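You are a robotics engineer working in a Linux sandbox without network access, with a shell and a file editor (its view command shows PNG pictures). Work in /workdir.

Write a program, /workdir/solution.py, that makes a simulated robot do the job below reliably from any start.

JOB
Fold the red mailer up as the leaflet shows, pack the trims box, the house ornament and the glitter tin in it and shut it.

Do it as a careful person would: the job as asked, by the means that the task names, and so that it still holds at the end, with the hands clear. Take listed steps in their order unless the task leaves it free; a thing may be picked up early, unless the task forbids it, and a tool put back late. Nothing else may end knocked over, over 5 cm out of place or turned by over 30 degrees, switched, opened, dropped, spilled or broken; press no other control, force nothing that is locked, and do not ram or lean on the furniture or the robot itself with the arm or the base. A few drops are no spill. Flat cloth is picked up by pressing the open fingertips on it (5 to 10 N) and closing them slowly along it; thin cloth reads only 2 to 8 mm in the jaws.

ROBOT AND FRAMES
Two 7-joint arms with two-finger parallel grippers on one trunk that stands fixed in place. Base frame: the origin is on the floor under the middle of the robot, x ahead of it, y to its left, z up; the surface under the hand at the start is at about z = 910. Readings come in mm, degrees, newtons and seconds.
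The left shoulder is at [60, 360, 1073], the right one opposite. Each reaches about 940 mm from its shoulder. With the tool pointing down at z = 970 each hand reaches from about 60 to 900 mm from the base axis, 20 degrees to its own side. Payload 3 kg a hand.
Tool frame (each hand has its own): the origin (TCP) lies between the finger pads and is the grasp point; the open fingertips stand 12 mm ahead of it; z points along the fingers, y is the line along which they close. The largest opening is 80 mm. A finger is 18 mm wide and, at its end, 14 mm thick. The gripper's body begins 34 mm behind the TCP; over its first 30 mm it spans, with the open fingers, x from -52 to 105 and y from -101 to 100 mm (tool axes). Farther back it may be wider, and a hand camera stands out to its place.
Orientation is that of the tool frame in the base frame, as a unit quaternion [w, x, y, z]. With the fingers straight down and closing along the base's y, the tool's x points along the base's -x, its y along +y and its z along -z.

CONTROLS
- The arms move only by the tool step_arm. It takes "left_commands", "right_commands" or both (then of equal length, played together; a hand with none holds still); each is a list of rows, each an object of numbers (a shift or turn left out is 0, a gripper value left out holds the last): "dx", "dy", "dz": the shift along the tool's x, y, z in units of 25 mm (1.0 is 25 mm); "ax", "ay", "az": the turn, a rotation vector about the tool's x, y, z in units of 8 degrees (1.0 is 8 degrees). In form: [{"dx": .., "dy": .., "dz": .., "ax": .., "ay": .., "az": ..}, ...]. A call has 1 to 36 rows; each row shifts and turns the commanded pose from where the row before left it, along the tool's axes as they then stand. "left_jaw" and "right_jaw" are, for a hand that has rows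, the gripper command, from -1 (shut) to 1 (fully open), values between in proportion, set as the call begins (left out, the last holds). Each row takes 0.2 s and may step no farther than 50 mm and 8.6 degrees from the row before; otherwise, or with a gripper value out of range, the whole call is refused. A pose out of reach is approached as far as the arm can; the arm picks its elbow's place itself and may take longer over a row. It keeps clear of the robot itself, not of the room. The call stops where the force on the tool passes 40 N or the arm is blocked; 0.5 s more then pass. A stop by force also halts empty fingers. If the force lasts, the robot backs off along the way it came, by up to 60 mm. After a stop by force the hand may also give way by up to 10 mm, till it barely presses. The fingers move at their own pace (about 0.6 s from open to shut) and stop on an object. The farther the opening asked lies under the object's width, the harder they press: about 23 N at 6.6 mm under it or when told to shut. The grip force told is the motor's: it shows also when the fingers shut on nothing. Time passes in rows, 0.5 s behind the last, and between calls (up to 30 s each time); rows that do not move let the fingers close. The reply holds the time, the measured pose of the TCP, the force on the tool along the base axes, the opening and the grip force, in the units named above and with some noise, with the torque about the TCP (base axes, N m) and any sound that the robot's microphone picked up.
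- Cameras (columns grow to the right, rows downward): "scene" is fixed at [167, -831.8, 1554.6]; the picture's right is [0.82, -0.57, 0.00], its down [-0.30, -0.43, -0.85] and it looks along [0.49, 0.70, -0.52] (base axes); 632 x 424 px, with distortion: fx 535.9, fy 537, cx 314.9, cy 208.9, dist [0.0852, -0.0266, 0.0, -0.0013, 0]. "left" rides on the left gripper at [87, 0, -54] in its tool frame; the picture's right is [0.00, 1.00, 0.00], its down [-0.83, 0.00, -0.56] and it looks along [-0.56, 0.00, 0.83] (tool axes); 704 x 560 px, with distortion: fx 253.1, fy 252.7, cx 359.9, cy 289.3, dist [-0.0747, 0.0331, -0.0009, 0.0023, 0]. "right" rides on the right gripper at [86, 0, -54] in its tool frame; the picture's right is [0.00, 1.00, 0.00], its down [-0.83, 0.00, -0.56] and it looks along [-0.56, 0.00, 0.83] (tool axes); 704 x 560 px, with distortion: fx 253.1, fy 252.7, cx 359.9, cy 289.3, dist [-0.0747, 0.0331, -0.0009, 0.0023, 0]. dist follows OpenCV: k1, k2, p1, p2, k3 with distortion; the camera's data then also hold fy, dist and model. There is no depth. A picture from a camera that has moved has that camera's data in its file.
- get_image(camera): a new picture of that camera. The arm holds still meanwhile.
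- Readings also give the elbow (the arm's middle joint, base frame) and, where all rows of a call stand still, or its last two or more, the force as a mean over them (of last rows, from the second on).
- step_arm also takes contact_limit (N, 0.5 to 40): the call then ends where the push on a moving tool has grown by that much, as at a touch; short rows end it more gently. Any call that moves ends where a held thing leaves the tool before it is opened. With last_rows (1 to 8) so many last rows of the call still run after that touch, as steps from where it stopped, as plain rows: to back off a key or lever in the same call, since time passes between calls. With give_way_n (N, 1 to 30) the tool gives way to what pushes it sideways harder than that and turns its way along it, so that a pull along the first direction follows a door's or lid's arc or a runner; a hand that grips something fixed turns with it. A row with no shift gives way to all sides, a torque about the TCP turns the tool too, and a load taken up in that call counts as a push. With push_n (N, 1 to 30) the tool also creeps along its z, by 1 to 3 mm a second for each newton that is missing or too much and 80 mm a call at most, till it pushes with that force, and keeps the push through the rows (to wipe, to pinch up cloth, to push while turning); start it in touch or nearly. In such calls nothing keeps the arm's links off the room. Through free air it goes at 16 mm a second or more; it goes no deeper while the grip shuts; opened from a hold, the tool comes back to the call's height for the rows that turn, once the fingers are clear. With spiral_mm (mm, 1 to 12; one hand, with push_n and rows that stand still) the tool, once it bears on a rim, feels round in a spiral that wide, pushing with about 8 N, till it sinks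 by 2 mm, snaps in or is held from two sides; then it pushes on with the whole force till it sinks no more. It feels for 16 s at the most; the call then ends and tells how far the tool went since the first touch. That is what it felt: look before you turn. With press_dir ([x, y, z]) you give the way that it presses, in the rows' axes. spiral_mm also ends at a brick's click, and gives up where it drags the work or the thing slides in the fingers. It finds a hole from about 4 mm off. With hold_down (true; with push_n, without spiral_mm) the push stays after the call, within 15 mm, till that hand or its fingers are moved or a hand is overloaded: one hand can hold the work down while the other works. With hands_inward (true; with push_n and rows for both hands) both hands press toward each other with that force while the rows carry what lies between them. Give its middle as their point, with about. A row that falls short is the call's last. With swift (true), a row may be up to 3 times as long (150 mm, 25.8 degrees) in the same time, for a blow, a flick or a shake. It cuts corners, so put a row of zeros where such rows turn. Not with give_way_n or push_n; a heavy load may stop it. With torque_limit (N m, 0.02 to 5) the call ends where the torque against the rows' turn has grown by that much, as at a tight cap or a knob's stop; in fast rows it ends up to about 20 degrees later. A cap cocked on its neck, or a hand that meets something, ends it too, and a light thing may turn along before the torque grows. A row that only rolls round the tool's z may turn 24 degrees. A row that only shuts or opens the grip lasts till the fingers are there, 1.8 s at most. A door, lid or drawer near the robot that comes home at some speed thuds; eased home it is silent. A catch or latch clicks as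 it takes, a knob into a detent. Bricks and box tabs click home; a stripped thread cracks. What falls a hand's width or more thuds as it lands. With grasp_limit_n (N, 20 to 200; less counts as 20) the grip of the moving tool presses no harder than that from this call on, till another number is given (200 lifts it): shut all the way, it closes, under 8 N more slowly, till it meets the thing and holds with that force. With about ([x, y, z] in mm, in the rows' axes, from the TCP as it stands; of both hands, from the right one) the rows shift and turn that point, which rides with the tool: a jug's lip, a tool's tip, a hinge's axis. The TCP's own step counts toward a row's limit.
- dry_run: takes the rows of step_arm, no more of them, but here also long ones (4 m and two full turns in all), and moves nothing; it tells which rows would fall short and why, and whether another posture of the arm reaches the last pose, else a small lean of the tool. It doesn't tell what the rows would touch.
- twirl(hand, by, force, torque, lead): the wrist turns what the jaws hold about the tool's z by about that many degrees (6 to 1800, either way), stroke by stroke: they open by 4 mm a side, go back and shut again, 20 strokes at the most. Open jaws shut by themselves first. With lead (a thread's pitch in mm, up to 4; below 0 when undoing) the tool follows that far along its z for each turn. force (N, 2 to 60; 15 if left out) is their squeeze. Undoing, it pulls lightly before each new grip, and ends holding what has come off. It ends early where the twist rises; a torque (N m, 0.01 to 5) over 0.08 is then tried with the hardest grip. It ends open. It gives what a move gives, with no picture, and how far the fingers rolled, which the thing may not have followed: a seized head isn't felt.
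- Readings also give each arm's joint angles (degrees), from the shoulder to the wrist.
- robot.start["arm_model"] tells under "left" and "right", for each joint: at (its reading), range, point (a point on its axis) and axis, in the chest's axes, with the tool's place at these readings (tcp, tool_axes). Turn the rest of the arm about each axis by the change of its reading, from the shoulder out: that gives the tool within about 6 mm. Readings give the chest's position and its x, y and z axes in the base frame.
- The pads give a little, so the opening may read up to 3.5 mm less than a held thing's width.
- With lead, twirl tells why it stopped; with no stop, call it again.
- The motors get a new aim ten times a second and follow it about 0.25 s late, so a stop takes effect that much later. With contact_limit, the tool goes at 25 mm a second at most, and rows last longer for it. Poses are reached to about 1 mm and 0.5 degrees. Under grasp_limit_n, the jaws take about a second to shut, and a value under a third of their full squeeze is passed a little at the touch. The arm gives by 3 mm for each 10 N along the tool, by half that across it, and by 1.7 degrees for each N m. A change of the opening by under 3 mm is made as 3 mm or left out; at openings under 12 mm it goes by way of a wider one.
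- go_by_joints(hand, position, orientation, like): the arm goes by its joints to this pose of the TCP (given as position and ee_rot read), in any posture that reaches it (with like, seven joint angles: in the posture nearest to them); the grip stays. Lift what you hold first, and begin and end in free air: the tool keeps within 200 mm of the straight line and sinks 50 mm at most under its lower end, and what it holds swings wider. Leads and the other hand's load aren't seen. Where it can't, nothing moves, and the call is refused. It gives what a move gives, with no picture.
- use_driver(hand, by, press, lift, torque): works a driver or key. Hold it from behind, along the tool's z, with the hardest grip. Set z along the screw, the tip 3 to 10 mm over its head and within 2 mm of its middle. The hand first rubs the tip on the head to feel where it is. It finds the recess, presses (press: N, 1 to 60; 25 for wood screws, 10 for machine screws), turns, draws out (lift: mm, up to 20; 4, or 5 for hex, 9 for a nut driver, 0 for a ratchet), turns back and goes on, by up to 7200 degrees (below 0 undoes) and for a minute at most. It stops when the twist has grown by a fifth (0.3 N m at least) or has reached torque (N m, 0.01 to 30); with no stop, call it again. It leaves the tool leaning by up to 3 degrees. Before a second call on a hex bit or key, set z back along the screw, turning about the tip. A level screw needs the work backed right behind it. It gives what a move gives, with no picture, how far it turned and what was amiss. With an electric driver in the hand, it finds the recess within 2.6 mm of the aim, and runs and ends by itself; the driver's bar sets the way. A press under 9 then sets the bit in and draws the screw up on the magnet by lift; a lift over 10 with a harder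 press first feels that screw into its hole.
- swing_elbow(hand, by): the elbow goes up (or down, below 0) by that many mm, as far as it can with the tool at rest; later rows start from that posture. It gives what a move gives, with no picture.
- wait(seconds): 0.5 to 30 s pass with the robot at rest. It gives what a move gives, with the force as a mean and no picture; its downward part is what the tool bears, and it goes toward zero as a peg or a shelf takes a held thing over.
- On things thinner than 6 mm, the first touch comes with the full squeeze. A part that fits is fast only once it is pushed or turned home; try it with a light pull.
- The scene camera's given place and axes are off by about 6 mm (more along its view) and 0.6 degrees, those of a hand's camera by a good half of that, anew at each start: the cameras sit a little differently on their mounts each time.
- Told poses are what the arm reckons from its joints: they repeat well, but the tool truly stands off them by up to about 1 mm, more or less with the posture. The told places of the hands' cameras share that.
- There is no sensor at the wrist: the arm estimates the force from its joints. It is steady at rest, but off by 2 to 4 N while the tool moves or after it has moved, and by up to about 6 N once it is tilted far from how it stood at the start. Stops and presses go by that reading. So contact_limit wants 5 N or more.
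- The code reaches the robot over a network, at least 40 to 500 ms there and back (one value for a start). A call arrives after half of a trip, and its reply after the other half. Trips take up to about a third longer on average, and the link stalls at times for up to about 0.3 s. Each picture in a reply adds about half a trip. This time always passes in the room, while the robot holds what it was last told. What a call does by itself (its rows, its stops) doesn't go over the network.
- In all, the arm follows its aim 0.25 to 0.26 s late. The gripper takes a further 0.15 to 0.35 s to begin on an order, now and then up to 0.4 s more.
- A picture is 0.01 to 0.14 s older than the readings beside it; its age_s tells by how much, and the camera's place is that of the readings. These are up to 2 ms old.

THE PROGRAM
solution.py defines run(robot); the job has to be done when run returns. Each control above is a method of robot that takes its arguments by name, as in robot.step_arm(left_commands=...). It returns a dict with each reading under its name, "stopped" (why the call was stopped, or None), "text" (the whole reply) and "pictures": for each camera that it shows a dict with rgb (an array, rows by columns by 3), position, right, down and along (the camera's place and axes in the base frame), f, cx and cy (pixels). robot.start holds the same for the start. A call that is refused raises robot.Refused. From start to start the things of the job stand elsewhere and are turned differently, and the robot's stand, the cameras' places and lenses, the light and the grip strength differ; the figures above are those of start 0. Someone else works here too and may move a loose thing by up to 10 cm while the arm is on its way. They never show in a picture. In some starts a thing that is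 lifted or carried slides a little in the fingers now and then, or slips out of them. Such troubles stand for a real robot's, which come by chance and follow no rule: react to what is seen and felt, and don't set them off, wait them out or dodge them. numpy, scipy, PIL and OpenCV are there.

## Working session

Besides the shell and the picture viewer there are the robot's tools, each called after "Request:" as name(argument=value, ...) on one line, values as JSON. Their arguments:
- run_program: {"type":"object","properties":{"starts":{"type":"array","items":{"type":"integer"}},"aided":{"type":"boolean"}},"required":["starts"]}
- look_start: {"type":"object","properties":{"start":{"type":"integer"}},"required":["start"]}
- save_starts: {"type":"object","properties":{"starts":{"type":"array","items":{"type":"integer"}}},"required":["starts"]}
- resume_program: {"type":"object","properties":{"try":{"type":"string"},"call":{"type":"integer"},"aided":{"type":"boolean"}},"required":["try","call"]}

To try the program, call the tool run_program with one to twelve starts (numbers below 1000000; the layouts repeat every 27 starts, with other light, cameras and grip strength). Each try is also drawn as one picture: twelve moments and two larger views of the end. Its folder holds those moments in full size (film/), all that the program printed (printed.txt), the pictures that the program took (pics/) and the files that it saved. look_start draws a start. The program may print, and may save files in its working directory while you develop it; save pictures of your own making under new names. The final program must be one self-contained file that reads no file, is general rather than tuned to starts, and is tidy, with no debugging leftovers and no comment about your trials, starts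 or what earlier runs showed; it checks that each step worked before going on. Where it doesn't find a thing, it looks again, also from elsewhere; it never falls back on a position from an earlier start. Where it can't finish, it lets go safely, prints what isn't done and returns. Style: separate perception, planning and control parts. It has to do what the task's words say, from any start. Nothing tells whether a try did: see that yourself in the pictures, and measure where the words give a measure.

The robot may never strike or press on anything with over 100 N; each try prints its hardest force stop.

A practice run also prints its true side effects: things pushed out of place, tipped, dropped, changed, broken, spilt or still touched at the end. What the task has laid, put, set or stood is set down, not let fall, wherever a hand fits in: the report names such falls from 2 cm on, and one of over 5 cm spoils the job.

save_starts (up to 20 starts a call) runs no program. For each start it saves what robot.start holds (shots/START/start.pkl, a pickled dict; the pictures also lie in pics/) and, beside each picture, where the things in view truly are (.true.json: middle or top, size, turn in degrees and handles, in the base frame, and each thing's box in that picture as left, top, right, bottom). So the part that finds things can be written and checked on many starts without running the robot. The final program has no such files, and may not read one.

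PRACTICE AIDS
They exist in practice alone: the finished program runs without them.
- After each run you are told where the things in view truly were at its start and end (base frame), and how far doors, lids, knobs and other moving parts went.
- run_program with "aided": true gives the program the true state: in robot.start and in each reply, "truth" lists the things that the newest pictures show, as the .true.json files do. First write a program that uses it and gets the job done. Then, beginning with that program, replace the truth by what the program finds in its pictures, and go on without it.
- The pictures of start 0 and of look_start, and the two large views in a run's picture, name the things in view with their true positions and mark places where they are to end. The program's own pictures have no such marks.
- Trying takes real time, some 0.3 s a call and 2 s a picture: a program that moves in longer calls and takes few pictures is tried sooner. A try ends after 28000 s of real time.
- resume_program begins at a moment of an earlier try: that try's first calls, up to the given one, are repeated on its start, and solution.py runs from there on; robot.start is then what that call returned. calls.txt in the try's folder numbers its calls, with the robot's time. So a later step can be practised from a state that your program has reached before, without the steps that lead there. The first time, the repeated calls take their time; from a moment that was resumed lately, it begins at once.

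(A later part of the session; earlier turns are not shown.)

Request:
run_program(starts=[0,1,3,6,8,11,15,17,19,22,24,26], aided=true)

```text
start 0: the program ran to its end; ended at 18 s after 13 calls; force stops 0; side effects: none; picture: runs/082_start0/film.png
truly, at the start (base frame, mm): red mailer middle [593.0, 109.0, 911.0], turned -66.0 degrees; trims box middle [669.0, -227.0, 919.0], turned 82.0 degrees; red mailer inside top [596.0, 110.0, 913.0], turned -66.0 degrees; house ornament middle [480.0, -78.0, 919.0], turned -33.0 degrees; glitter tin middle [473.0, -224.0, 919.0], turned 100.0 degrees; snowy tree middle [568.0, -360.0, 957.0], turned -90.0 degrees; snowy tree middle [515.0, -307.0, 957.0], turned -90.0 degrees; blue window gable middle [481.0, -430.0, 975.0], turned -135.0 degrees; red door gable middle [452.0, -400.0, 975.0], turned -135.0 degrees; red mailer left back ear middle [624.0, 252.0, 911.0], turned to 0.0 degrees (shut 90.0, open 0.0); red mailer left lid wing middle [707.0, 281.0, 911.0], turned to 0.0 degrees (shut 90.0, open 0.0); red mailer left outer wall middle [540.0, 230.0, 911.0], turned to -0.0 degrees (shut 90.0, open 0.0); window wall middle [422.0, -370.0, 949.0], turned -135.0 degrees; red mailer left wall top middle [524.0, 264.0, 911.0], turned to 0.0 degrees (shut 90.0, open 0.0); red mailer back wall middle [674.0, 144.0, 911.0], turned to -0.0 degrees (shut 90.0, open 0.0); red mailer lid middle [753.0, 179.0, 911.0], turned to -0.0 degrees (shut 90.0, open 0.0)
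truly, at the end (base frame, mm): red mailer middle [593.0, 109.0, 911.0], turned -66.0 degrees; trims box middle [669.0, -227.0, 919.0], turned 82.0 degrees; red mailer inside top [596.0, 110.0, 913.0], turned -66.0 degrees; house ornament middle [480.0, -78.0, 919.0], turned -33.0 degrees; glitter tin middle [473.0, -224.0, 919.0], turned 100.0 degrees; dishwasher tablet middle [570.0, 410.0, 917.0], turned -66.0 degrees; red mailer right inner wall middle [676.0, -80.0, 911.0], turned to 0.0 degrees (shut 90.0, open 0.0); red mailer right wall top middle [661.0, -47.0, 911.0], turned to 0.0 degrees (shut 90.0, open 0.0); dishwasher tablet middle [585.0, 470.0, 917.0], turned -78.0 degrees; red mailer right outer wall middle [646.0, -13.0, 911.0], turned to -0.0 degrees (shut 90.0, open 0.0); red mailer right front ear middle [561.0, -35.0, 911.0], turned to -0.0 degrees (shut 90.0, open 0.0); red mailer left lid wing middle [707.0, 281.0, 911.0], turned to 0.0 degrees (shut 90.0, open 0.0); red mailer left back ear middle [624.0, 252.0, 911.0], turned to 0.0 degrees (shut 90.0, open 0.0); red mailer left inner wall middle [510.0, 298.0, 911.0], turned to 0.0 degrees (shut 90.0, open 0.0); dishwasher tablet middle [570.0, 530.0, 917.0], turned -90.0 degrees; red mailer left wall top middle [524.0, 264.0, 911.0], turned to 0.0 degrees (shut 90.0, open 0.0)
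truly, parts that move: red mailer left back ear turns from 90 (shut) to 0 (open) degrees: 0 at the start, 0 to 0 on the way, 0 at the end; red mailer left lid wing turns from 90 (shut) to 0 (open) degrees: 0 at the start, 0 to 0 on the way, 0 at the end; red mailer left outer wall turns from 90 (shut) to 0 (open) degrees: -0 at the start, -0 to -0 on the way, -0 at the end; red mailer left wall top turns from 90 (shut) to 0 (open) degrees: 0 at the start, 0 to 0 on the way, 0 at the end; red mailer back wall turns from 90 (shut) to 0 (open) degrees: -0 at the start, -0 to -0 on the way, -0 at the end; red mailer lid turns from 90 (shut) to 0 (open) degrees: -0 at the start, -0 to -0 on the way, -0 at the end; red mailer right outer wall turns from 90 (shut) to 0 (open) degrees: -0 at the start, -0 to -0 on the way, -0 at the end; red mailer right wall top turns from 90 (shut) to 0 (open) degrees: 0 at the start, 0 to 0 on the way, 0 at the end
['stopped', 'text', 'taken', 'truth', 'pictures']
['stopped', 'text', 'taken', 'truth', 'pictures']
['stopped', 'text', 'taken', 'truth', 'pictures']
['stopped', 'text', 'taken', 'truth', 'pictures']
['stopped', 'text', 'taken', 'truth', 'pictures']
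['stopped', 'text', 'taken', 'truth', 'pictures']
['stopped', 'text', 'taken', 'truth', 'pictures']

start 1: the program ran to its end; ended at 16 s after 13 calls; force stops 0; side effects: none; picture: runs/082_start1/film.png
truly, at the start (base frame, mm): red mailer middle [615.0, 42.0, 911.0], turned -70.0 degrees; trims box middle [830.0, -233.0, 919.0], turned 9.0 degrees; red mailer inside top [619.0, 43.0, 913.0], turned -70.0 degrees; house ornament middle [814.0, -134.0, 919.0], turned -63.0 degrees; glitter tin middle [602.0, -238.0, 919.0], turned 59.0 degrees; red mailer left outer wall middle [569.0, 166.0, 911.0], turned to -0.0 degrees (shut 90.0, open 0.0); red mailer left wall top middle [556.0, 201.0, 911.0], turned to 0.0 degrees (shut 90.0, open 0.0); red mailer left front ear middle [493.0, 123.0, 911.0], turned to -0.0 degrees (shut 90.0, open 0.0); red mailer left inner wall middle [544.0, 236.0, 911.0], turned to 0.0 degrees (shut 90.0, open 0.0); red mailer left back ear middle [655.0, 183.0, 911.0], turned to 0.0 degrees (shut 90.0, open 0.0); red mailer front wall middle [533.0, 11.0, 911.0], turned to -0.0 degrees (shut 90.0, open 0.0); window wall middle [492.0, -440.0, 949.0], turned -135.0 degrees; red mailer back wall middle [698.0, 72.0, 911.0], turned to -0.0 degrees (shut 90.0, open 0.0); dishwasher tablet middle [670.0, 310.0, 917.0], turned -66.0 degrees; snowy tree middle [615.0, -407.0, 957.0], turned -90.0 degrees; window wall middle [522.0, -470.0, 949.0], turned -135.0 degrees
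truly, at the end (base frame, mm): red mailer middle [615.0, 42.0, 911.0], turned -70.0 degrees; trims box middle [830.0, -233.0, 919.0], turned 9.0 degrees; red mailer inside top [619.0, 43.0, 913.0], turned -70.0 degrees; house ornament middle [814.0, -134.0, 919.0], turned -63.0 degrees; glitter tin middle [602.0, -238.0, 919.0], turned 59.0 degrees; dishwasher tablet middle [670.0, 310.0, 917.0], turned -66.0 degrees; dishwasher tablet middle [685.0, 370.0, 917.0], turned -78.0 degrees; red mailer right inner wall middle [687.0, -152.0, 911.0], turned to 0.0 degrees (shut 90.0, open 0.0); red mailer right wall top middle [674.0, -118.0, 911.0], turned to 0.0 degrees (shut 90.0, open 0.0); red mailer right front ear middle [575.0, -100.0, 911.0], turned to -0.0 degrees (shut 90.0, open 0.0); red mailer right outer wall middle [661.0, -83.0, 911.0], turned to -0.0 degrees (shut 90.0, open 0.0); dishwasher tablet middle [670.0, 430.0, 917.0], turned -90.0 degrees; red mailer left inner wall middle [544.0, 236.0, 911.0], turned to 0.0 degrees (shut 90.0, open 0.0); red mailer left back ear middle [655.0, 183.0, 911.0], turned to 0.0 degrees (shut 90.0, open 0.0); red mailer left wall top middle [556.0, 201.0, 911.0], turned to 0.0 degrees (shut 90.0, open 0.0); red mailer left lid wing middle [740.0, 207.0, 911.0], turned to 0.0 degrees (shut 90.0, open 0.0)
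truly, parts that move: red mailer left outer wall turns from 90 (shut) to 0 (open) degrees: -0 at the start, -0 to -0 on the way, -0 at the end; red mailer left wall top turns from 90 (shut) to 0 (open) degrees: 0 at the start, 0 to 0 on the way, 0 at the end; red mailer left front ear turns from 90 (shut) to 0 (open) degrees: -0 at the start, -0 to -0 on the way, -0 at the end; red mailer left inner wall turns from 90 (shut) to 0 (open) degrees: 0 at the start, 0 to 0 on the way, 0 at the end; red mailer left back ear turns from 90 (shut) to 0 (open) degrees: 0 at the start, 0 to 0 on the way, 0 at the end; red mailer front wall turns from 90 (shut) to 0 (open) degrees: -0 at the start, -0 to -0 on the way, -0 at the end; red mailer back wall turns from 90 (shut) to 0 (open) degrees: -0 at the start, -0 to -0 on the way, -0 at the end; red mailer right outer wall turns from 90 (shut) to 0 (open) degrees: -0 at the start, -0 to -0 on the way, -0 at the end
['stopped', 'text', 'taken', 'truth', 'pictures']
['stopped', 'text', 'taken', 'truth', 'pictures']
['stopped', 'text', 'taken', 'truth', 'pictures']
['stopped', 'text', 'taken', 'truth', 'pictures']
['stopped', 'text', 'taken', 'truth', 'pictures']
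['stopped', 'text', 'taken', 'truth', 'pictures']
['stopped', 'text', 'taken', 'truth', 'pictures']

start 3: the program ran to its end; ended at 14 s after 13 calls; force stops 0; side effects: none; picture: runs/082_start3/film.png
truly, at the start (base frame, mm): red mailer middle [544.0, 33.0, 911.0], turned -87.0 degrees; trims box middle [801.0, -124.0, 919.0], turned 152.0 degrees; red mailer inside top [548.0, 33.0, 913.0], turned -87.0 degrees; house ornament middle [611.0, -285.0, 919.0], turned -99.0 degrees; glitter tin middle [794.0, -245.0, 919.0], turned 31.0 degrees; snowy tree middle [565.0, -357.0, 957.0], turned -90.0 degrees; red door gable middle [502.0, -450.0, 975.0], turned -135.0 degrees; snowy tree middle [618.0, -410.0, 957.0], turned -90.0 degrees; blue window gable middle [531.0, -480.0, 975.0], turned -135.0 degrees; window wall middle [472.0, -420.0, 949.0], turned -135.0 degrees; window wall middle [442.0, -390.0, 949.0], turned -135.0 degrees; wall holder middle [487.0, -435.0, 919.0], turned -135.0 degrees; red mailer left wall top middle [536.0, 202.0, 911.0], turned to 0.0 degrees (shut 90.0, open 0.0); red mailer left outer wall middle [538.0, 165.0, 911.0], turned to -0.0 degrees (shut 90.0, open 0.0); red mailer left inner wall middle [534.0, 239.0, 911.0], turned to 0.0 degrees (shut 90.0, open 0.0); red mailer left front ear middle [452.0, 147.0, 911.0], turned to -0.0 degrees (shut 90.0, open 0.0)
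truly, at the end (base frame, mm): red mailer middle [544.0, 33.0, 911.0], turned -87.0 degrees; trims box middle [801.0, -124.0, 919.0], turned 152.0 degrees; red mailer inside top [548.0, 33.0, 913.0], turned -87.0 degrees; house ornament middle [611.0, -285.0, 919.0], turned -99.0 degrees; glitter tin middle [794.0, -245.0, 919.0], turned 31.0 degrees; dishwasher tablet middle [620.0, 360.0, 917.0], turned -66.0 degrees; red mailer right inner wall middle [555.0, -174.0, 911.0], turned to 0.0 degrees (shut 90.0, open 0.0); red mailer right wall top middle [553.0, -137.0, 911.0], turned to 0.0 degrees (shut 90.0, open 0.0); red mailer left inner wall middle [534.0, 239.0, 911.0], turned to 0.0 degrees (shut 90.0, open 0.0); red mailer left back ear middle [625.0, 156.0, 911.0], turned to 0.0 degrees (shut 90.0, open 0.0); dishwasher tablet middle [635.0, 420.0, 917.0], turned -78.0 degrees; red mailer left wall top middle [536.0, 202.0, 911.0], turned to 0.0 degrees (shut 90.0, open 0.0); red mailer right back ear middle [637.0, -82.0, 911.0], turned to 0.0 degrees (shut 90.0, open 0.0); snowy tree middle [565.0, -357.0, 957.0], turned -90.0 degrees; red mailer right outer wall middle [551.0, -100.0, 911.0], turned to -0.0 degrees (shut 90.0, open 0.0); red mailer left lid wing middle [713.0, 153.0, 911.0], turned to 0.0 degrees (shut 90.0, open 0.0)
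truly, parts that move: red mailer left wall top turns from 90 (shut) to 0 (open) degrees: 0 at the start, 0 to 0 on the way, 0 at the end; red mailer left outer wall turns from 90 (shut) to 0 (open) degrees: -0 at the start, -0 to -0 on the way, -0 at the end; red mailer left inner wall turns from 90 (shut) to 0 (open) degrees: 0 at the start, 0 to 0 on the way, 0 at the end; red mailer left front ear turns from 90 (shut) to 0 (open) degrees: -0 at the start, -0 to -0 on the way, -0 at the end; red mailer right outer wall turns from 90 (shut) to 0 (open) degrees: -0 at the start, -0 to -0 on the way, -0 at the end; red mailer right wall top turns from 90 (shut) to 0 (open) degrees: 0 at the start, 0 to 0 on the way, 0 at the end; red mailer left back ear turns from 90 (shut) to 0 (open) degrees: 0 at the start, 0 to 0 on the way, 0 at the end; red mailer right back ear turns from 90 (shut) to 0 (open) degrees: 0 at the start, 0 to 0 on the way, 0 at the end
['stopped', 'text', 'taken', 'truth', 'pictures']
['stopped', 'text', 'taken', 'truth', 'pictures']
['stopped', 'text', 'taken', 'truth', 'pictures']
['stopped', 'text', 'taken', 'truth', 'pictures']
['stopped', 'text', 'taken', 'truth', 'pictures']
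['stopped', 'text', 'taken', 'truth', 'pictures']
['stopped', 'text', 'taken', 'truth', 'pictures']

start 6: the program ran to its end; ended at 14 s after 13 calls; force stops 0; side effects: none; picture: runs/082_start6/film.png
truly, at the start (base frame, mm): red mailer middle [607.0, 73.0, 911.0], turned 34.0 degrees; trims box middle [734.0, -160.0, 919.0], turned -176.0 degrees; red mailer inside top [605.0, 76.0, 913.0], turned 34.0 degrees; house ornament middle [606.0, -186.0, 919.0], turned 161.0 degrees; glitter tin middle [870.0, -53.0, 919.0], turned 12.0 degrees; snowy tree middle [565.0, -307.0, 957.0], turned -90.0 degrees; red door gable middle [502.0, -400.0, 975.0], turned -135.0 degrees; snowy tree middle [618.0, -360.0, 957.0], turned -90.0 degrees; window wall middle [472.0, -370.0, 949.0], turned -135.0 degrees; window wall middle [442.0, -340.0, 949.0], turned -135.0 degrees; blue window gable middle [531.0, -430.0, 975.0], turned -135.0 degrees; wall holder middle [487.0, -385.0, 919.0], turned -135.0 degrees; red mailer left front ear middle [556.0, -65.0, 911.0], turned to -0.0 degrees (shut 90.0, open 0.0); red mailer right back ear middle [658.0, 211.0, 911.0], turned to 0.0 degrees (shut 90.0, open 0.0); red mailer right lid wing middle [603.0, 280.0, 911.0], turned to 0.0 degrees (shut 90.0, open 0.0); red mailer back wall middle [558.0, 146.0, 911.0], turned to -0.0 degrees (shut 90.0, open 0.0)
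truly, at the end (base frame, mm): red mailer middle [607.0, 73.0, 911.0], turned 34.0 degrees; trims box middle [734.0, -160.0, 919.0], turned -176.0 degrees; red mailer inside top [605.0, 76.0, 913.0], turned 34.0 degrees; house ornament middle [606.0, -186.0, 919.0], turned 161.0 degrees; glitter tin middle [870.0, -53.0, 919.0], turned 12.0 degrees; dishwasher tablet middle [620.0, 410.0, 917.0], turned -66.0 degrees; red mailer left front ear middle [556.0, -65.0, 911.0], turned to -0.0 degrees (shut 90.0, open 0.0); dishwasher tablet middle [635.0, 470.0, 917.0], turned -78.0 degrees; red mailer right lid wing middle [603.0, 280.0, 911.0], turned to 0.0 degrees (shut 90.0, open 0.0); red mailer front wall middle [656.0, 0.0, 911.0], turned to 0.0 degrees (shut 90.0, open 0.0); dishwasher tablet middle [620.0, 530.0, 917.0], turned -90.0 degrees; red mailer left outer wall middle [497.0, -1.0, 911.0], turned to -0.0 degrees (shut 90.0, open 0.0); snowy tree middle [565.0, -307.0, 957.0], turned -90.0 degrees; red mailer right back ear middle [658.0, 211.0, 911.0], turned to 0.0 degrees (shut 90.0, open 0.0); red mailer tuck flap middle [464.0, 287.0, 911.0], turned to -0.0 degrees (shut 90.0, open 0.0); red mailer left wall top middle [466.0, -21.0, 911.0], turned to -0.0 degrees (shut 90.0, open 0.0)
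truly, parts that move: red mailer left front ear turns from 90 (shut) to 0 (open) degrees: -0 at the start, -0 to -0 on the way, -0 at the end; red mailer right back ear turns from 90 (shut) to 0 (open) degrees: 0 at the start, 0 to 0 on the way, 0 at the end; red mailer right lid wing turns from 90 (shut) to 0 (open) degrees: 0 at the start, 0 to 0 on the way, 0 at the end; red mailer back wall turns from 90 (shut) to 0 (open) degrees: -0 at the start, -0 to -0 on the way, -0 at the end; red mailer left outer wall turns from 90 (shut) to 0 (open) degrees: -0 at the start, -0 to -0 on the way, -0 at the end; red mailer lid turns from 90 (shut) to 0 (open) degrees: -0 at the start, -0 to -0 on the way, -0 at the end; red mailer left wall top turns from 90 (shut) to 0 (open) degrees: -0 at the start, -0 to -0 on the way, -0 at the end; red mailer tuck flap turns from 90 (shut) to 0 (open) degrees: -0 at the start, -0 to -0 on the way, -0 at the end
['stopped', 'text', 'taken', 'truth', 'pictures']
['stopped', 'text', 'taken', 'truth', 'pictures']
['stopped', 'text', 'taken', 'truth', 'pictures']
['stopped', 'text', 'taken', 'truth', 'pictures']
['stopped', 'text', 'taken', 'truth', 'pictures']
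['stopped', 'text', 'taken', 'truth', 'pictures']
['stopped', 'text', 'taken', 'truth', 'pictures']

start 8: the program ran to its end; ended at 13 s after 13 calls; force stops 0; side effects: none; picture: runs/082_start8/film.png
truly, at the start (base frame, mm): red mailer middle [592.0, 110.0, 911.0], turned -81.0 degrees; trims box middle [813.0, -120.0, 919.0], turned -32.0 degrees; red mailer inside top [596.0, 110.0, 913.0], turned -81.0 degrees; house ornament middle [565.0, -229.0, 919.0], turned 170.0 degrees; glitter tin middle [659.0, -187.0, 919.0], turned 65.0 degrees; red door gable middle [552.0, -400.0, 975.0], turned -135.0 degrees; blue window gable middle [581.0, -430.0, 975.0], turned -135.0 degrees; window wall middle [522.0, -370.0, 949.0], turned -135.0 degrees; red mailer left front ear middle [487.0, 213.0, 911.0], turned to -0.0 degrees (shut 90.0, open 0.0); red mailer left outer wall middle [570.0, 240.0, 911.0], turned to -0.0 degrees (shut 90.0, open 0.0); red mailer left wall top middle [564.0, 277.0, 911.0], turned to 0.0 degrees (shut 90.0, open 0.0); window wall middle [492.0, -340.0, 949.0], turned -135.0 degrees; snowy tree middle [615.0, -307.0, 957.0], turned -90.0 degrees; red mailer left inner wall middle [558.0, 314.0, 911.0], turned to 0.0 degrees (shut 90.0, open 0.0); snowy tree middle [668.0, -360.0, 957.0], turned -90.0 degrees; wall holder middle [537.0, -385.0, 919.0], turned -135.0 degrees
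truly, at the end (base frame, mm): red mailer middle [592.0, 110.0, 911.0], turned -81.0 degrees; trims box middle [813.0, -120.0, 919.0], turned -32.0 degrees; red mailer inside top [596.0, 110.0, 913.0], turned -81.0 degrees; house ornament middle [565.0, -229.0, 919.0], turned 170.0 degrees; glitter tin middle [659.0, -187.0, 919.0], turned 65.0 degrees; dishwasher tablet middle [670.0, 410.0, 917.0], turned -66.0 degrees; red mailer right inner wall middle [625.0, -94.0, 911.0], turned to 0.0 degrees (shut 90.0, open 0.0); red mailer right wall top middle [619.0, -58.0, 911.0], turned to 0.0 degrees (shut 90.0, open 0.0); red mailer left inner wall middle [558.0, 314.0, 911.0], turned to 0.0 degrees (shut 90.0, open 0.0); dishwasher tablet middle [685.0, 470.0, 917.0], turned -78.0 degrees; red mailer right outer wall middle [613.0, -21.0, 911.0], turned to -0.0 degrees (shut 90.0, open 0.0); red mailer left wall top middle [564.0, 277.0, 911.0], turned to 0.0 degrees (shut 90.0, open 0.0); red mailer left back ear middle [658.0, 241.0, 911.0], turned to 0.0 degrees (shut 90.0, open 0.0); red mailer right back ear middle [696.0, 6.0, 911.0], turned to 0.0 degrees (shut 90.0, open 0.0); red mailer left outer wall middle [570.0, 240.0, 911.0], turned to -0.0 degrees (shut 90.0, open 0.0); red mailer right front ear middle [525.0, -22.0, 911.0], turned to -0.0 degrees (shut 90.0, open 0.0)
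truly, parts that move: red mailer left front ear turns from 90 (shut) to 0 (open) degrees: -0 at the start, -0 to -0 on the way, -0 at the end; red mailer left outer wall turns from 90 (shut) to 0 (open) degrees: -0 at the start, -0 to -0 on the way, -0 at the end; red mailer left wall top turns from 90 (shut) to 0 (open) degrees: 0 at the start, 0 to 0 on the way, 0 at the end; red mailer left inner wall turns from 90 (shut) to 0 (open) degrees: 0 at the start, 0 to 0 on the way, 0 at the end; red mailer right outer wall turns from 90 (shut) to 0 (open) degrees: -0 at the start, -0 to -0 on the way, -0 at the end; red mailer right wall top turns from 90 (shut) to 0 (open) degrees: 0 at the start, 0 to 0 on the way, 0 at the end; red mailer left back ear turns from 90 (shut) to 0 (open) degrees: 0 at the start, 0 to 0 on the way, 0 at the end; red mailer right inner wall turns from 90 (shut) to 0 (open) degrees: 0 at the start, 0 to 0 on the way, 0 at the end
['stopped', 'text', 'taken', 'truth', 'pictures']
['stopped', 'text', 'taken', 'truth', 'pictures']
['stopped', 'text', 'taken', 'truth', 'pictures']
['stopped', 'text', 'taken', 'truth', 'pictures']
['stopped', 'text', 'taken', 'truth', 'pictures']
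['stopped', 'text', 'taken', 'truth', 'pictures']
['stopped', 'text', 'taken', 'truth', 'pictures']

start 11: the program ran to its end; ended at 13 s after 13 calls; force stops 0; side effects: none; picture: runs/082_start11/film.png
truly, at the start (base frame, mm): red mailer middle [644.0, 201.0, 911.0], turned -108.0 degrees; trims box middle [756.0, -109.0, 919.0], turned 145.0 degrees; red mailer inside top [648.0, 200.0, 913.0], turned -108.0 degrees; house ornament middle [542.0, -161.0, 919.0], turned -127.0 degrees; glitter tin middle [477.0, 35.0, 919.0], turned -19.0 degrees; snowy tree middle [565.0, -257.0, 957.0], turned -90.0 degrees; red mailer front wall middle [560.0, 228.0, 911.0], turned to 0.0 degrees (shut 90.0, open 0.0); red door gable middle [502.0, -350.0, 975.0], turned -135.0 degrees; window wall middle [442.0, -290.0, 949.0], turned -135.0 degrees; window wall middle [472.0, -320.0, 949.0], turned -135.0 degrees; red mailer right front ear middle [525.0, 114.0, 911.0], turned to -0.0 degrees (shut 90.0, open 0.0); snowy tree middle [618.0, -310.0, 957.0], turned -90.0 degrees; blue window gable middle [531.0, -380.0, 975.0], turned -135.0 degrees; red mailer left front ear middle [598.0, 341.0, 911.0], turned to -0.0 degrees (shut 90.0, open 0.0); wall holder middle [487.0, -335.0, 919.0], turned -135.0 degrees; red mailer right outer wall middle [603.0, 75.0, 911.0], turned to -0.0 degrees (shut 90.0, open 0.0)
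truly, at the end (base frame, mm): red mailer middle [644.0, 201.0, 911.0], turned -108.0 degrees; trims box middle [756.0, -109.0, 919.0], turned 145.0 degrees; red mailer inside top [648.0, 200.0, 913.0], turned -108.0 degrees; house ornament middle [542.0, -161.0, 919.0], turned -127.0 degrees; glitter tin middle [477.0, 35.0, 919.0], turned -19.0 degrees; dishwasher tablet middle [620.0, 460.0, 917.0], turned -66.0 degrees; red mailer left inner wall middle [707.0, 398.0, 911.0], turned to 0.0 degrees (shut 90.0, open 0.0); dishwasher tablet middle [635.0, 520.0, 917.0], turned -78.0 degrees; red mailer left wall top middle [696.0, 363.0, 911.0], turned to 0.0 degrees (shut 90.0, open 0.0); red mailer right inner wall middle [581.0, 4.0, 911.0], turned to 0.0 degrees (shut 90.0, open 0.0); red mailer left front ear middle [598.0, 341.0, 911.0], turned to -0.0 degrees (shut 90.0, open 0.0); red mailer left outer wall middle [684.0, 327.0, 911.0], turned to -0.0 degrees (shut 90.0, open 0.0); red mailer right wall top middle [592.0, 39.0, 911.0], turned to 0.0 degrees (shut 90.0, open 0.0); red mailer right back ear middle [690.0, 61.0, 911.0], turned to 0.0 degrees (shut 90.0, open 0.0); dishwasher tablet middle [620.0, 580.0, 917.0], turned -90.0 degrees; red mailer right outer wall middle [603.0, 75.0, 911.0], turned to -0.0 degrees (shut 90.0, open 0.0)
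truly, parts that move: red mailer front wall turns from 90 (shut) to 0 (open) degrees: 0 at the start, 0 to 0 on the way, 0 at the end; red mailer right front ear turns from 90 (shut) to 0 (open) degrees: -0 at the start, -0 to -0 on the way, -0 at the end; red mailer left front ear turns from 90 (shut) to 0 (open) degrees: -0 at the start, -0 to -0 on the way, -0 at the end; red mailer right outer wall turns from 90 (shut) to 0 (open) degrees: -0 at the start, -0 to -0 on the way, -0 at the end; red mailer right wall top turns from 90 (shut) to 0 (open) degrees: 0 at the start, 0 to 0 on the way, 0 at the end; red mailer right inner wall turns from 90 (shut) to 0 (open) degrees: 0 at the start, 0 to 0 on the way, 0 at the end; red mailer left outer wall turns from 90 (shut) to 0 (open) degrees: -0 at the start, -0 to -0 on the way, -0 at the end; red mailer right back ear turns from 90 (shut) to 0 (open) degrees: 0 at the start, 0 to 0 on the way, 0 at the end
['stopped', 'text', 'taken', 'truth', 'pictures']
['stopped', 'text', 'taken', 'truth', 'pictures']
['stopped', 'text', 'taken', 'truth', 'pictures']
['stopped', 'text', 'taken', 'truth', 'pictures']
['stopped', 'text', 'taken', 'truth', 'pictures']
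['stopped', 'text', 'taken', 'truth', 'pictures']
['stopped', 'text', 'taken', 'truth', 'pictures']

start 15: the program ran to its end; ended at 13 s after 13 calls; force stops 0; side effects: none; picture: runs/082_start15/film.png
truly, at the start (base frame, mm): red mailer middle [728.0, 101.0, 911.0], turned 65.0 degrees; trims box middle [853.0, -226.0, 919.0], turned -95.0 degrees; red mailer inside top [724.0, 103.0, 913.0], turned 65.0 degrees; house ornament middle [662.0, -224.0, 919.0], turned 85.0 degrees; glitter tin middle [771.0, -134.0, 919.0], turned 156.0 degrees; red door gable middle [602.0, -400.0, 975.0], turned -135.0 degrees; window wall middle [572.0, -370.0, 949.0], turned -135.0 degrees; window wall middle [542.0, -340.0, 949.0], turned -135.0 degrees; blue window gable middle [631.0, -429.0, 975.0], turned -135.0 degrees; wall holder middle [587.0, -385.0, 919.0], turned -135.0 degrees; snowy tree middle [665.0, -307.0, 957.0], turned -90.0 degrees; snowy tree middle [718.0, -360.0, 957.0], turned -90.0 degrees; red mailer lid middle [570.0, 175.0, 911.0], turned to -0.0 degrees (shut 90.0, open 0.0); church base middle [438.0, -533.0, 951.0], turned -135.0 degrees; red mailer tuck flap middle [495.0, 210.0, 911.0], turned to -0.0 degrees (shut 90.0, open 0.0); red mailer left lid wing middle [523.0, 74.0, 911.0], turned to 0.0 degrees (shut 90.0, open 0.0)
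truly, at the end (base frame, mm): red mailer middle [728.0, 101.0, 911.0], turned 65.0 degrees; trims box middle [853.0, -226.0, 919.0], turned -95.0 degrees; red mailer inside top [724.0, 103.0, 913.0], turned 65.0 degrees; house ornament middle [662.0, -224.0, 919.0], turned 85.0 degrees; glitter tin middle [771.0, -134.0, 919.0], turned 156.0 degrees; red mailer left inner wall middle [640.0, -86.0, 911.0], turned to 0.0 degrees (shut 90.0, open 0.0); red mailer left wall top middle [656.0, -53.0, 911.0], turned to 0.0 degrees (shut 90.0, open 0.0); dishwasher tablet middle [720.0, 410.0, 917.0], turned -66.0 degrees; red mailer right lid wing middle [618.0, 276.0, 911.0], turned to 0.0 degrees (shut 90.0, open 0.0); red mailer left outer wall middle [672.0, -19.0, 911.0], turned to -0.0 degrees (shut 90.0, open 0.0); dishwasher tablet middle [735.0, 470.0, 917.0], turned -78.0 degrees; red mailer right back ear middle [700.0, 245.0, 911.0], turned to 0.0 degrees (shut 90.0, open 0.0); red mailer left front ear middle [756.0, -44.0, 911.0], turned to -0.0 degrees (shut 90.0, open 0.0); red mailer left back ear middle [599.0, 30.0, 911.0], turned to 0.0 degrees (shut 90.0, open 0.0); snowy tree middle [665.0, -307.0, 957.0], turned -90.0 degrees; dishwasher tablet middle [720.0, 530.0, 917.0], turned -90.0 degrees
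truly, parts that move: red mailer lid turns from 90 (shut) to 0 (open) degrees: -0 at the start, -0 to -0 on the way, -0 at the end; red mailer tuck flap turns from 90 (shut) to 0 (open) degrees: -0 at the start, -0 to -0 on the way, -0 at the end; red mailer left lid wing turns from 90 (shut) to 0 (open) degrees: 0 at the start, 0 to 0 on the way, 0 at the end; red mailer right lid wing turns from 90 (shut) to 0 (open) degrees: 0 at the start, 0 to 0 on the way, 0 at the end; red mailer left wall top turns from 90 (shut) to 0 (open) degrees: 0 at the start, 0 to 0 on the way, 0 at the end; red mailer left outer wall turns from 90 (shut) to 0 (open) degrees: -0 at the start, -0 to -0 on the way, -0 at the end; red mailer left back ear turns from 90 (shut) to 0 (open) degrees: 0 at the start, 0 to 0 on the way, 0 at the end; red mailer left inner wall turns from 90 (shut) to 0 (open) degrees: 0 at the start, 0 to 0 on the way, 0 at the end
['stopped', 'text', 'taken', 'truth', 'pictures']
['stopped', 'text', 'taken', 'truth', 'pictures']
['stopped', 'text', 'taken', 'truth', 'pictures']
['stopped', 'text', 'taken', 'truth', 'pictures']
['stopped', 'text', 'taken', 'truth', 'pictures']
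['stopped', 'text', 'taken', 'truth', 'pictures']
['stopped', 'text', 'taken', 'truth', 'pictures']

start 17: the program ran to its end; ended at 15 s after 13 calls; force stops 0; side effects: none; picture: runs/082_start17/film.png
truly, at the start (base frame, mm): red mailer middle [667.0, 75.0, 911.0], turned -53.0 degrees; trims box middle [633.0, -287.0, 919.0], turned 147.0 degrees; red mailer inside top [670.0, 78.0, 913.0], turned -53.0 degrees; house ornament middle [511.0, -226.0, 919.0], turned 91.0 degrees; glitter tin middle [638.0, -145.0, 919.0], turned -151.0 degrees; red mailer left wall top middle [564.0, 210.0, 911.0], turned to 0.0 degrees (shut 90.0, open 0.0); red mailer left inner wall middle [542.0, 239.0, 911.0], turned to 0.0 degrees (shut 90.0, open 0.0); red mailer left outer wall middle [586.0, 181.0, 911.0], turned to -0.0 degrees (shut 90.0, open 0.0); red mailer left front ear middle [526.0, 117.0, 911.0], turned to -0.0 degrees (shut 90.0, open 0.0); red mailer left back ear middle [664.0, 222.0, 911.0], turned to 0.0 degrees (shut 90.0, open 0.0); snowy tree middle [515.0, -357.0, 957.0], turned -90.0 degrees; dishwasher tablet middle [570.0, 360.0, 917.0], turned -66.0 degrees; red mailer front wall middle [597.0, 22.0, 911.0], turned to 0.0 degrees (shut 90.0, open 0.0); snowy tree middle [568.0, -410.0, 957.0], turned -90.0 degrees; red door gable middle [452.0, -450.0, 975.0], turned -135.0 degrees; blue window gable middle [481.0, -480.0, 975.0], turned -135.0 degrees
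truly, at the end (base frame, mm): red mailer middle [667.0, 75.0, 911.0], turned -53.0 degrees; trims box middle [633.0, -287.0, 919.0], turned 147.0 degrees; red mailer inside top [670.0, 78.0, 913.0], turned -53.0 degrees; house ornament middle [511.0, -226.0, 919.0], turned 91.0 degrees; glitter tin middle [638.0, -145.0, 919.0], turned -151.0 degrees; dishwasher tablet middle [570.0, 360.0, 917.0], turned -66.0 degrees; dishwasher tablet middle [585.0, 420.0, 917.0], turned -78.0 degrees; red mailer right front ear middle [670.0, -72.0, 911.0], turned to -0.0 degrees (shut 90.0, open 0.0); dishwasher tablet middle [570.0, 480.0, 917.0], turned -90.0 degrees; red mailer left lid wing middle [737.0, 270.0, 911.0], turned to 0.0 degrees (shut 90.0, open 0.0); red mailer left back ear middle [664.0, 222.0, 911.0], turned to 0.0 degrees (shut 90.0, open 0.0); red mailer left inner wall middle [542.0, 239.0, 911.0], turned to 0.0 degrees (shut 90.0, open 0.0); red mailer right outer wall middle [747.0, -30.0, 911.0], turned to -0.0 degrees (shut 90.0, open 0.0); red mailer right wall top middle [770.0, -60.0, 911.0], turned to 0.0 degrees (shut 90.0, open 0.0); red mailer front wall middle [597.0, 22.0, 911.0], turned to 0.0 degrees (shut 90.0, open 0.0); red mailer right inner wall middle [792.0, -89.0, 911.0], turned to 0.0 degrees (shut 90.0, open 0.0)
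truly, parts that move: red mailer left wall top turns from 90 (shut) to 0 (open) degrees: 0 at the start, 0 to 0 on the way, 0 at the end; red mailer left inner wall turns from 90 (shut) to 0 (open) degrees: 0 at the start, 0 to 0 on the way, 0 at the end; red mailer left outer wall turns from 90 (shut) to 0 (open) degrees: -0 at the start, -0 to -0 on the way, -0 at the end; red mailer left front ear turns from 90 (shut) to 0 (open) degrees: -0 at the start, -0 to -0 on the way, -0 at the end; red mailer left back ear turns from 90 (shut) to 0 (open) degrees: 0 at the start, 0 to 0 on the way, 0 at the end; red mailer front wall turns from 90 (shut) to 0 (open) degrees: 0 at the start, 0 to 0 on the way, 0 at the end; red mailer right front ear turns from 90 (shut) to 0 (open) degrees: -0 at the start, -0 to -0 on the way, -0 at the end; red mailer left lid wing turns from 90 (shut) to 0 (open) degrees: 0 at the start, 0 to 0 on the way, 0 at the end
['stopped', 'text', 'taken', 'truth', 'pictures']
['stopped', 'text', 'taken', 'truth', 'pictures']
['stopped', 'text', 'taken', 'truth', 'pictures']
['stopped', 'text', 'taken', 'truth', 'pictures']
['stopped', 'text', 'taken', 'truth', 'pictures']
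['stopped', 'text', 'taken', 'truth', 'pictures']
['stopped', 'text', 'taken', 'truth', 'pictures']

start 19: the program ran to its end; ended at 13 s after 13 calls; force stops 0; side effects: none; picture: runs/082_start19/film.png
truly, at the start (base frame, mm): red mailer middle [689.0, 215.0, 911.0], turned -141.0 degrees; trims box middle [748.0, -203.0, 919.0], turned -134.0 degrees; red mailer inside top [691.0, 212.0, 913.0], turned -141.0 degrees; house ornament middle [573.0, -214.0, 919.0], turned -128.0 degrees; glitter tin middle [601.0, -102.0, 919.0], turned -153.0 degrees; window wall middle [442.0, -340.0, 949.0], turned -135.0 degrees; snowy tree middle [565.0, -307.0, 957.0], turned -90.0 degrees; window wall middle [472.0, -370.0, 949.0], turned -135.0 degrees; red door gable middle [502.0, -400.0, 975.0], turned -135.0 degrees; wall holder middle [487.0, -385.0, 919.0], turned -135.0 degrees; blue window gable middle [531.0, -430.0, 975.0], turned -135.0 degrees; snowy tree middle [618.0, -360.0, 957.0], turned -90.0 degrees; red mailer right front ear middle [542.0, 208.0, 911.0], turned to -0.0 degrees (shut 90.0, open 0.0); red mailer front wall middle [634.0, 284.0, 911.0], turned to 0.0 degrees (shut 90.0, open 0.0); red mailer right outer wall middle [586.0, 132.0, 911.0], turned to -0.0 degrees (shut 90.0, open 0.0); red mailer right wall top middle [557.0, 109.0, 911.0], turned to 0.0 degrees (shut 90.0, open 0.0)
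truly, at the end (base frame, mm): red mailer middle [689.0, 215.0, 911.0], turned -141.0 degrees; trims box middle [748.0, -203.0, 919.0], turned -134.0 degrees; red mailer inside top [691.0, 212.0, 913.0], turned -141.0 degrees; house ornament middle [573.0, -214.0, 919.0], turned -128.0 degrees; glitter tin middle [601.0, -102.0, 919.0], turned -153.0 degrees; dishwasher tablet middle [620.0, 410.0, 917.0], turned -66.0 degrees; dishwasher tablet middle [635.0, 470.0, 917.0], turned -78.0 degrees; dishwasher tablet middle [620.0, 530.0, 917.0], turned -90.0 degrees; red mailer left front ear middle [727.0, 357.0, 911.0], turned to -0.0 degrees (shut 90.0, open 0.0); red mailer right lid wing middle [711.0, 9.0, 911.0], turned to 0.0 degrees (shut 90.0, open 0.0); red mailer front wall middle [634.0, 284.0, 911.0], turned to 0.0 degrees (shut 90.0, open 0.0); red mailer right back ear middle [651.0, 73.0, 911.0], turned to 0.0 degrees (shut 90.0, open 0.0); red mailer left outer wall middle [792.0, 298.0, 911.0], turned to -0.0 degrees (shut 90.0, open 0.0); red mailer right inner wall middle [528.0, 86.0, 911.0], turned to 0.0 degrees (shut 90.0, open 0.0); red mailer right wall top middle [557.0, 109.0, 911.0], turned to 0.0 degrees (shut 90.0, open 0.0); red mailer left wall top middle [821.0, 322.0, 911.0], turned to 0.0 degrees (shut 90.0, open 0.0)
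truly, parts that move: red mailer right front ear turns from 90 (shut) to 0 (open) degrees: -0 at the start, -0 to -0 on the way, -0 at the end; red mailer front wall turns from 90 (shut) to 0 (open) degrees: 0 at the start, 0 to 0 on the way, 0 at the end; red mailer right outer wall turns from 90 (shut) to 0 (open) degrees: -0 at the start, -0 to -0 on the way, -0 at the end; red mailer right wall top turns from 90 (shut) to 0 (open) degrees: 0 at the start, 0 to 0 on the way, 0 at the end; red mailer right back ear turns from 90 (shut) to 0 (open) degrees: 0 at the start, 0 to 0 on the way, 0 at the end; red mailer right lid wing turns from 90 (shut) to 0 (open) degrees: 0 at the start, 0 to 0 on the way, 0 at the end; red mailer left front ear turns from 90 (shut) to 0 (open) degrees: -0 at the start, -0 to -0 on the way, -0 at the end; red mailer right inner wall turns from 90 (shut) to 0 (open) degrees: 0 at the start, 0 to 0 on the way, 0 at the end
['stopped', 'text', 'taken', 'truth', 'pictures']
['stopped', 'text', 'taken', 'truth', 'pictures']
['stopped', 'text', 'taken', 'truth', 'pictures']
['stopped', 'text', 'taken', 'truth', 'pictures']
['stopped', 'text', 'taken', 'truth', 'pictures']
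['stopped', 'text', 'taken', 'truth', 'pictures']
['stopped', 'text', 'taken', 'truth', 'pictures']

start 22: the program ran to its end; ended at 13 s after 13 calls; force stops 0; side effects: none; picture: runs/082_start22/film.png
truly, at the start (base frame, mm): red mailer middle [647.0, -16.0, 911.0], turned 2.0 degrees; trims box middle [730.0, -216.0, 919.0], turned 93.0 degrees; red mailer inside top [647.0, -12.0, 913.0], turned 2.0 degrees; house ornament middle [531.0, -289.0, 919.0], turned -9.0 degrees; glitter tin middle [609.0, -327.0, 919.0], turned -101.0 degrees; window wall middle [442.0, -440.0, 949.0], turned -135.0 degrees; red mailer left back ear middle [525.0, 67.0, 911.0], turned to 0.0 degrees (shut 90.0, open 0.0); red mailer back wall middle [644.0, 72.0, 911.0], turned to -0.0 degrees (shut 90.0, open 0.0); red mailer left outer wall middle [515.0, -20.0, 911.0], turned to -0.0 degrees (shut 90.0, open 0.0); window wall middle [472.0, -470.0, 949.0], turned -135.0 degrees; red mailer left lid wing middle [529.0, 155.0, 911.0], turned to 0.0 degrees (shut 90.0, open 0.0); red mailer left wall top middle [477.0, -21.0, 911.0], turned to -0.0 degrees (shut 90.0, open 0.0); red mailer lid middle [641.0, 159.0, 911.0], turned to -0.0 degrees (shut 90.0, open 0.0); red door gable middle [502.0, -500.0, 975.0], turned -135.0 degrees; snowy tree middle [565.0, -407.0, 957.0], turned -90.0 degrees; red mailer left inner wall middle [441.0, -22.0, 911.0], turned to -0.0 degrees (shut 90.0, open 0.0)
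truly, at the end (base frame, mm): red mailer middle [647.0, -16.0, 911.0], turned 2.0 degrees; trims box middle [730.0, -216.0, 919.0], turned 93.0 degrees; red mailer inside top [647.0, -12.0, 913.0], turned 2.0 degrees; house ornament middle [531.0, -289.0, 919.0], turned -9.0 degrees; glitter tin middle [609.0, -327.0, 919.0], turned -101.0 degrees; dishwasher tablet middle [620.0, 310.0, 917.0], turned -66.0 degrees; red mailer tuck flap middle [639.0, 241.0, 911.0], turned to -0.0 degrees (shut 90.0, open 0.0); dishwasher tablet middle [635.0, 370.0, 917.0], turned -78.0 degrees; red mailer front wall middle [650.0, -103.0, 911.0], turned to 0.0 degrees (shut 90.0, open 0.0); red mailer lid middle [641.0, 159.0, 911.0], turned to -0.0 degrees (shut 90.0, open 0.0); dishwasher tablet middle [620.0, 430.0, 917.0], turned -90.0 degrees; red mailer left front ear middle [531.0, -106.0, 911.0], turned to -0.0 degrees (shut 90.0, open 0.0); red mailer left lid wing middle [529.0, 155.0, 911.0], turned to 0.0 degrees (shut 90.0, open 0.0); red mailer right lid wing middle [753.0, 162.0, 911.0], turned to 0.0 degrees (shut 90.0, open 0.0); red mailer right front ear middle [769.0, -98.0, 911.0], turned to -0.0 degrees (shut 90.0, open 0.0); snowy tree middle [565.0, -407.0, 957.0], turned -90.0 degrees
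truly, parts that move: red mailer left back ear turns from 90 (shut) to 0 (open) degrees: 0 at the start, 0 to 0 on the way, 0 at the end; red mailer back wall turns from 90 (shut) to 0 (open) degrees: -0 at the start, -0 to -0 on the way, -0 at the end; red mailer left outer wall turns from 90 (shut) to 0 (open) degrees: -0 at the start, -0 to -0 on the way, -0 at the end; red mailer left lid wing turns from 90 (shut) to 0 (open) degrees: 0 at the start, 0 to 0 on the way, 0 at the end; red mailer left wall top turns from 90 (shut) to 0 (open) degrees: -0 at the start, -0 to -0 on the way, -0 at the end; red mailer lid turns from 90 (shut) to 0 (open) degrees: -0 at the start, -0 to -0 on the way, -0 at the end; red mailer left inner wall turns from 90 (shut) to 0 (open) degrees: -0 at the start, -0 to -0 on the way, -0 at the end; red mailer front wall turns from 90 (shut) to 0 (open) degrees: 0 at the start, 0 to 0 on the way, 0 at the end
['stopped', 'text', 'taken', 'truth', 'pictures']
['stopped', 'text', 'taken', 'truth', 'pictures']
['stopped', 'text', 'taken', 'truth', 'pictures']
['stopped', 'text', 'taken', 'truth', 'pictures']
['stopped', 'text', 'taken', 'truth', 'pictures']
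['stopped', 'text', 'taken', 'truth', 'pictures']
['stopped', 'text', 'taken', 'truth', 'pictures']

start 24: the program ran to its end; ended at 15 s after 13 calls; force stops 0; side effects: none; picture: runs/082_start24/film.png
truly, at the start (base frame, mm): red mailer middle [682.0, 165.0, 911.0], turned 37.0 degrees; trims box middle [817.0, -158.0, 919.0], turned 36.0 degrees; red mailer inside top [679.0, 169.0, 913.0], turned 37.0 degrees; house ornament middle [577.0, -154.0, 919.0], turned 165.0 degrees; glitter tin middle [672.0, -57.0, 919.0], turned 79.0 degrees; window wall middle [492.0, -290.0, 949.0], turned -135.0 degrees; window wall middle [522.0, -320.0, 949.0], turned -135.0 degrees; red mailer left lid wing middle [488.0, 238.0, 911.0], turned to 0.0 degrees (shut 90.0, open 0.0); red mailer lid middle [578.0, 305.0, 911.0], turned to -0.0 degrees (shut 90.0, open 0.0); red door gable middle [552.0, -350.0, 975.0], turned -135.0 degrees; red mailer tuck flap middle [528.0, 372.0, 911.0], turned to -0.0 degrees (shut 90.0, open 0.0); red mailer left back ear middle [535.0, 164.0, 911.0], turned to 0.0 degrees (shut 90.0, open 0.0); red mailer back wall middle [629.0, 236.0, 911.0], turned to -0.0 degrees (shut 90.0, open 0.0); blue window gable middle [581.0, -380.0, 975.0], turned -135.0 degrees; snowy tree middle [615.0, -257.0, 957.0], turned -90.0 degrees; wall holder middle [537.0, -335.0, 919.0], turned -135.0 degrees
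truly, at the end (base frame, mm): red mailer middle [682.0, 165.0, 911.0], turned 37.0 degrees; trims box middle [817.0, -158.0, 919.0], turned 36.0 degrees; red mailer inside top [679.0, 169.0, 913.0], turned 37.0 degrees; house ornament middle [577.0, -154.0, 919.0], turned 165.0 degrees; glitter tin middle [672.0, -57.0, 919.0], turned 79.0 degrees; dishwasher tablet middle [670.0, 460.0, 917.0], turned -66.0 degrees; red mailer right lid wing middle [668.0, 372.0, 911.0], turned to 0.0 degrees (shut 90.0, open 0.0); dishwasher tablet middle [685.0, 520.0, 917.0], turned -78.0 degrees; red mailer left front ear middle [638.0, 25.0, 911.0], turned to -0.0 degrees (shut 90.0, open 0.0); red mailer tuck flap middle [528.0, 372.0, 911.0], turned to -0.0 degrees (shut 90.0, open 0.0); red mailer lid middle [578.0, 305.0, 911.0], turned to -0.0 degrees (shut 90.0, open 0.0); dishwasher tablet middle [670.0, 580.0, 917.0], turned -90.0 degrees; red mailer right back ear middle [725.0, 306.0, 911.0], turned to 0.0 degrees (shut 90.0, open 0.0); red mailer left wall top middle [546.0, 64.0, 911.0], turned to -0.0 degrees (shut 90.0, open 0.0); red mailer left inner wall middle [516.0, 42.0, 911.0], turned to 0.0 degrees (shut 90.0, open 0.0); red mailer left outer wall middle [576.0, 86.0, 911.0], turned to -0.0 degrees (shut 90.0, open 0.0)
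truly, parts that move: red mailer left lid wing turns from 90 (shut) to 0 (open) degrees: 0 at the start, 0 to 0 on the way, 0 at the end; red mailer lid turns from 90 (shut) to 0 (open) degrees: -0 at the start, -0 to -0 on the way, -0 at the end; red mailer tuck flap turns from 90 (shut) to 0 (open) degrees: -0 at the start, -0 to -0 on the way, -0 at the end; red mailer left back ear turns from 90 (shut) to 0 (open) degrees: 0 at the start, 0 to 0 on the way, 0 at the end; red mailer back wall turns from 90 (shut) to 0 (open) degrees: -0 at the start, -0 to -0 on the way, -0 at the end; red mailer left front ear turns from 90 (shut) to 0 (open) degrees: -0 at the start, -0 to -0 on the way, -0 at the end; red mailer right lid wing turns from 90 (shut) to 0 (open) degrees: 0 at the start, 0 to 0 on the way, 0 at the end; red mailer left outer wall turns from 90 (shut) to 0 (open) degrees: -0 at the start, -0 to -0 on the way, -0 at the end
['stopped', 'text', 'taken', 'truth', 'pictures']
['stopped', 'text', 'taken', 'truth', 'pictures']
['stopped', 'text', 'taken', 'truth', 'pictures']
['stopped', 'text', 'taken', 'truth', 'pictures']
['stopped', 'text', 'taken', 'truth', 'pictures']
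['stopped', 'text', 'taken', 'truth', 'pictures']
['stopped', 'text', 'taken', 'truth', 'pictures']

start 26: the program ran to its end; ended at 13 s after 13 calls; force stops 0; side effects: none; picture: runs/082_start26/film.png
truly, at the start (base frame, mm): red mailer middle [614.0, 129.0, 911.0], turned -149.0 degrees; trims box middle [603.0, -234.0, 919.0], turned 175.0 degrees; red mailer inside top [616.0, 125.0, 913.0], turned -149.0 degrees; house ornament middle [493.0, -201.0, 919.0], turned 75.0 degrees; glitter tin middle [701.0, -198.0, 919.0], turned -92.0 degrees; red mailer front wall middle [569.0, 204.0, 911.0], turned to 0.0 degrees (shut 90.0, open 0.0); red mailer left front ear middle [671.0, 264.0, 911.0], turned to -0.0 degrees (shut 90.0, open 0.0); red mailer left outer wall middle [727.0, 197.0, 911.0], turned to -0.0 degrees (shut 90.0, open 0.0); red mailer back wall middle [659.0, 53.0, 911.0], turned to -0.0 degrees (shut 90.0, open 0.0); red mailer right front ear middle [467.0, 142.0, 911.0], turned to -0.0 degrees (shut 90.0, open 0.0); red mailer right outer wall middle [500.0, 61.0, 911.0], turned to -0.0 degrees (shut 90.0, open 0.0); red mailer left back ear middle [760.0, 116.0, 911.0], turned to 0.0 degrees (shut 90.0, open 0.0); red mailer left wall top middle [759.0, 216.0, 911.0], turned to 0.0 degrees (shut 90.0, open 0.0); snowy tree middle [515.0, -357.0, 957.0], turned -90.0 degrees; snowy tree middle [568.0, -410.0, 957.0], turned -90.0 degrees; red mailer right back ear middle [556.0, -7.0, 911.0], turned to 0.0 degrees (shut 90.0, open 0.0)
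truly, at the end (base frame, mm): red mailer middle [614.0, 129.0, 911.0], turned -149.0 degrees; trims box middle [603.0, -234.0, 919.0], turned 175.0 degrees; red mailer inside top [616.0, 125.0, 913.0], turned -149.0 degrees; house ornament middle [493.0, -201.0, 919.0], turned 75.0 degrees; glitter tin middle [701.0, -198.0, 919.0], turned -92.0 degrees; dishwasher tablet middle [570.0, 360.0, 917.0], turned -66.0 degrees; red mailer left front ear middle [671.0, 264.0, 911.0], turned to -0.0 degrees (shut 90.0, open 0.0); dishwasher tablet middle [585.0, 420.0, 917.0], turned -78.0 degrees; red mailer right lid wing middle [607.0, -78.0, 911.0], turned to 0.0 degrees (shut 90.0, open 0.0); red mailer tuck flap middle [746.0, -92.0, 911.0], turned to -0.0 degrees (shut 90.0, open 0.0); red mailer front wall middle [569.0, 204.0, 911.0], turned to 0.0 degrees (shut 90.0, open 0.0); red mailer left outer wall middle [727.0, 197.0, 911.0], turned to -0.0 degrees (shut 90.0, open 0.0); dishwasher tablet middle [570.0, 480.0, 917.0], turned -90.0 degrees; red mailer lid middle [704.0, -21.0, 911.0], turned to -0.0 degrees (shut 90.0, open 0.0); red mailer left wall top middle [759.0, 216.0, 911.0], turned to 0.0 degrees (shut 90.0, open 0.0); red mailer left inner wall middle [791.0, 235.0, 911.0], turned to 0.0 degrees (shut 90.0, open 0.0)
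truly, parts that move: red mailer front wall turns from 90 (shut) to 0 (open) degrees: 0 at the start, 0 to 0 on the way, 0 at the end; red mailer left front ear turns from 90 (shut) to 0 (open) degrees: -0 at the start, -0 to -0 on the way, -0 at the end; red mailer left outer wall turns from 90 (shut) to 0 (open) degrees: -0 at the start, -0 to -0 on the way, -0 at the end; red mailer back wall turns from 90 (shut) to 0 (open) degrees: -0 at the start, -0 to -0 on the way, -0 at the end; red mailer right front ear turns from 90 (shut) to 0 (open) degrees: -0 at the start, -0 to -0 on the way, -0 at the end; red mailer right outer wall turns from 90 (shut) to 0 (open) degrees: -0 at the start, -0 to -0 on the way, -0 at the end; red mailer left back ear turns from 90 (shut) to 0 (open) degrees: 0 at the start, 0 to 0 on the way, 0 at the end; red mailer left wall top turns from 90 (shut) to 0 (open) degrees: 0 at the start, 0 to 0 on the way, 0 at the end
['stopped', 'text', 'taken', 'truth', 'pictures']
['stopped', 'text', 'taken', 'truth', 'pictures']
['stopped', 'text', 'taken', 'truth', 'pictures']
['stopped', 'text', 'taken', 'truth', 'pictures']
['stopped', 'text', 'taken', 'truth', 'pictures']
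['stopped', 'text', 'taken', 'truth', 'pictures']
['stopped', 'text', 'taken', 'truth', 'pictures']
```

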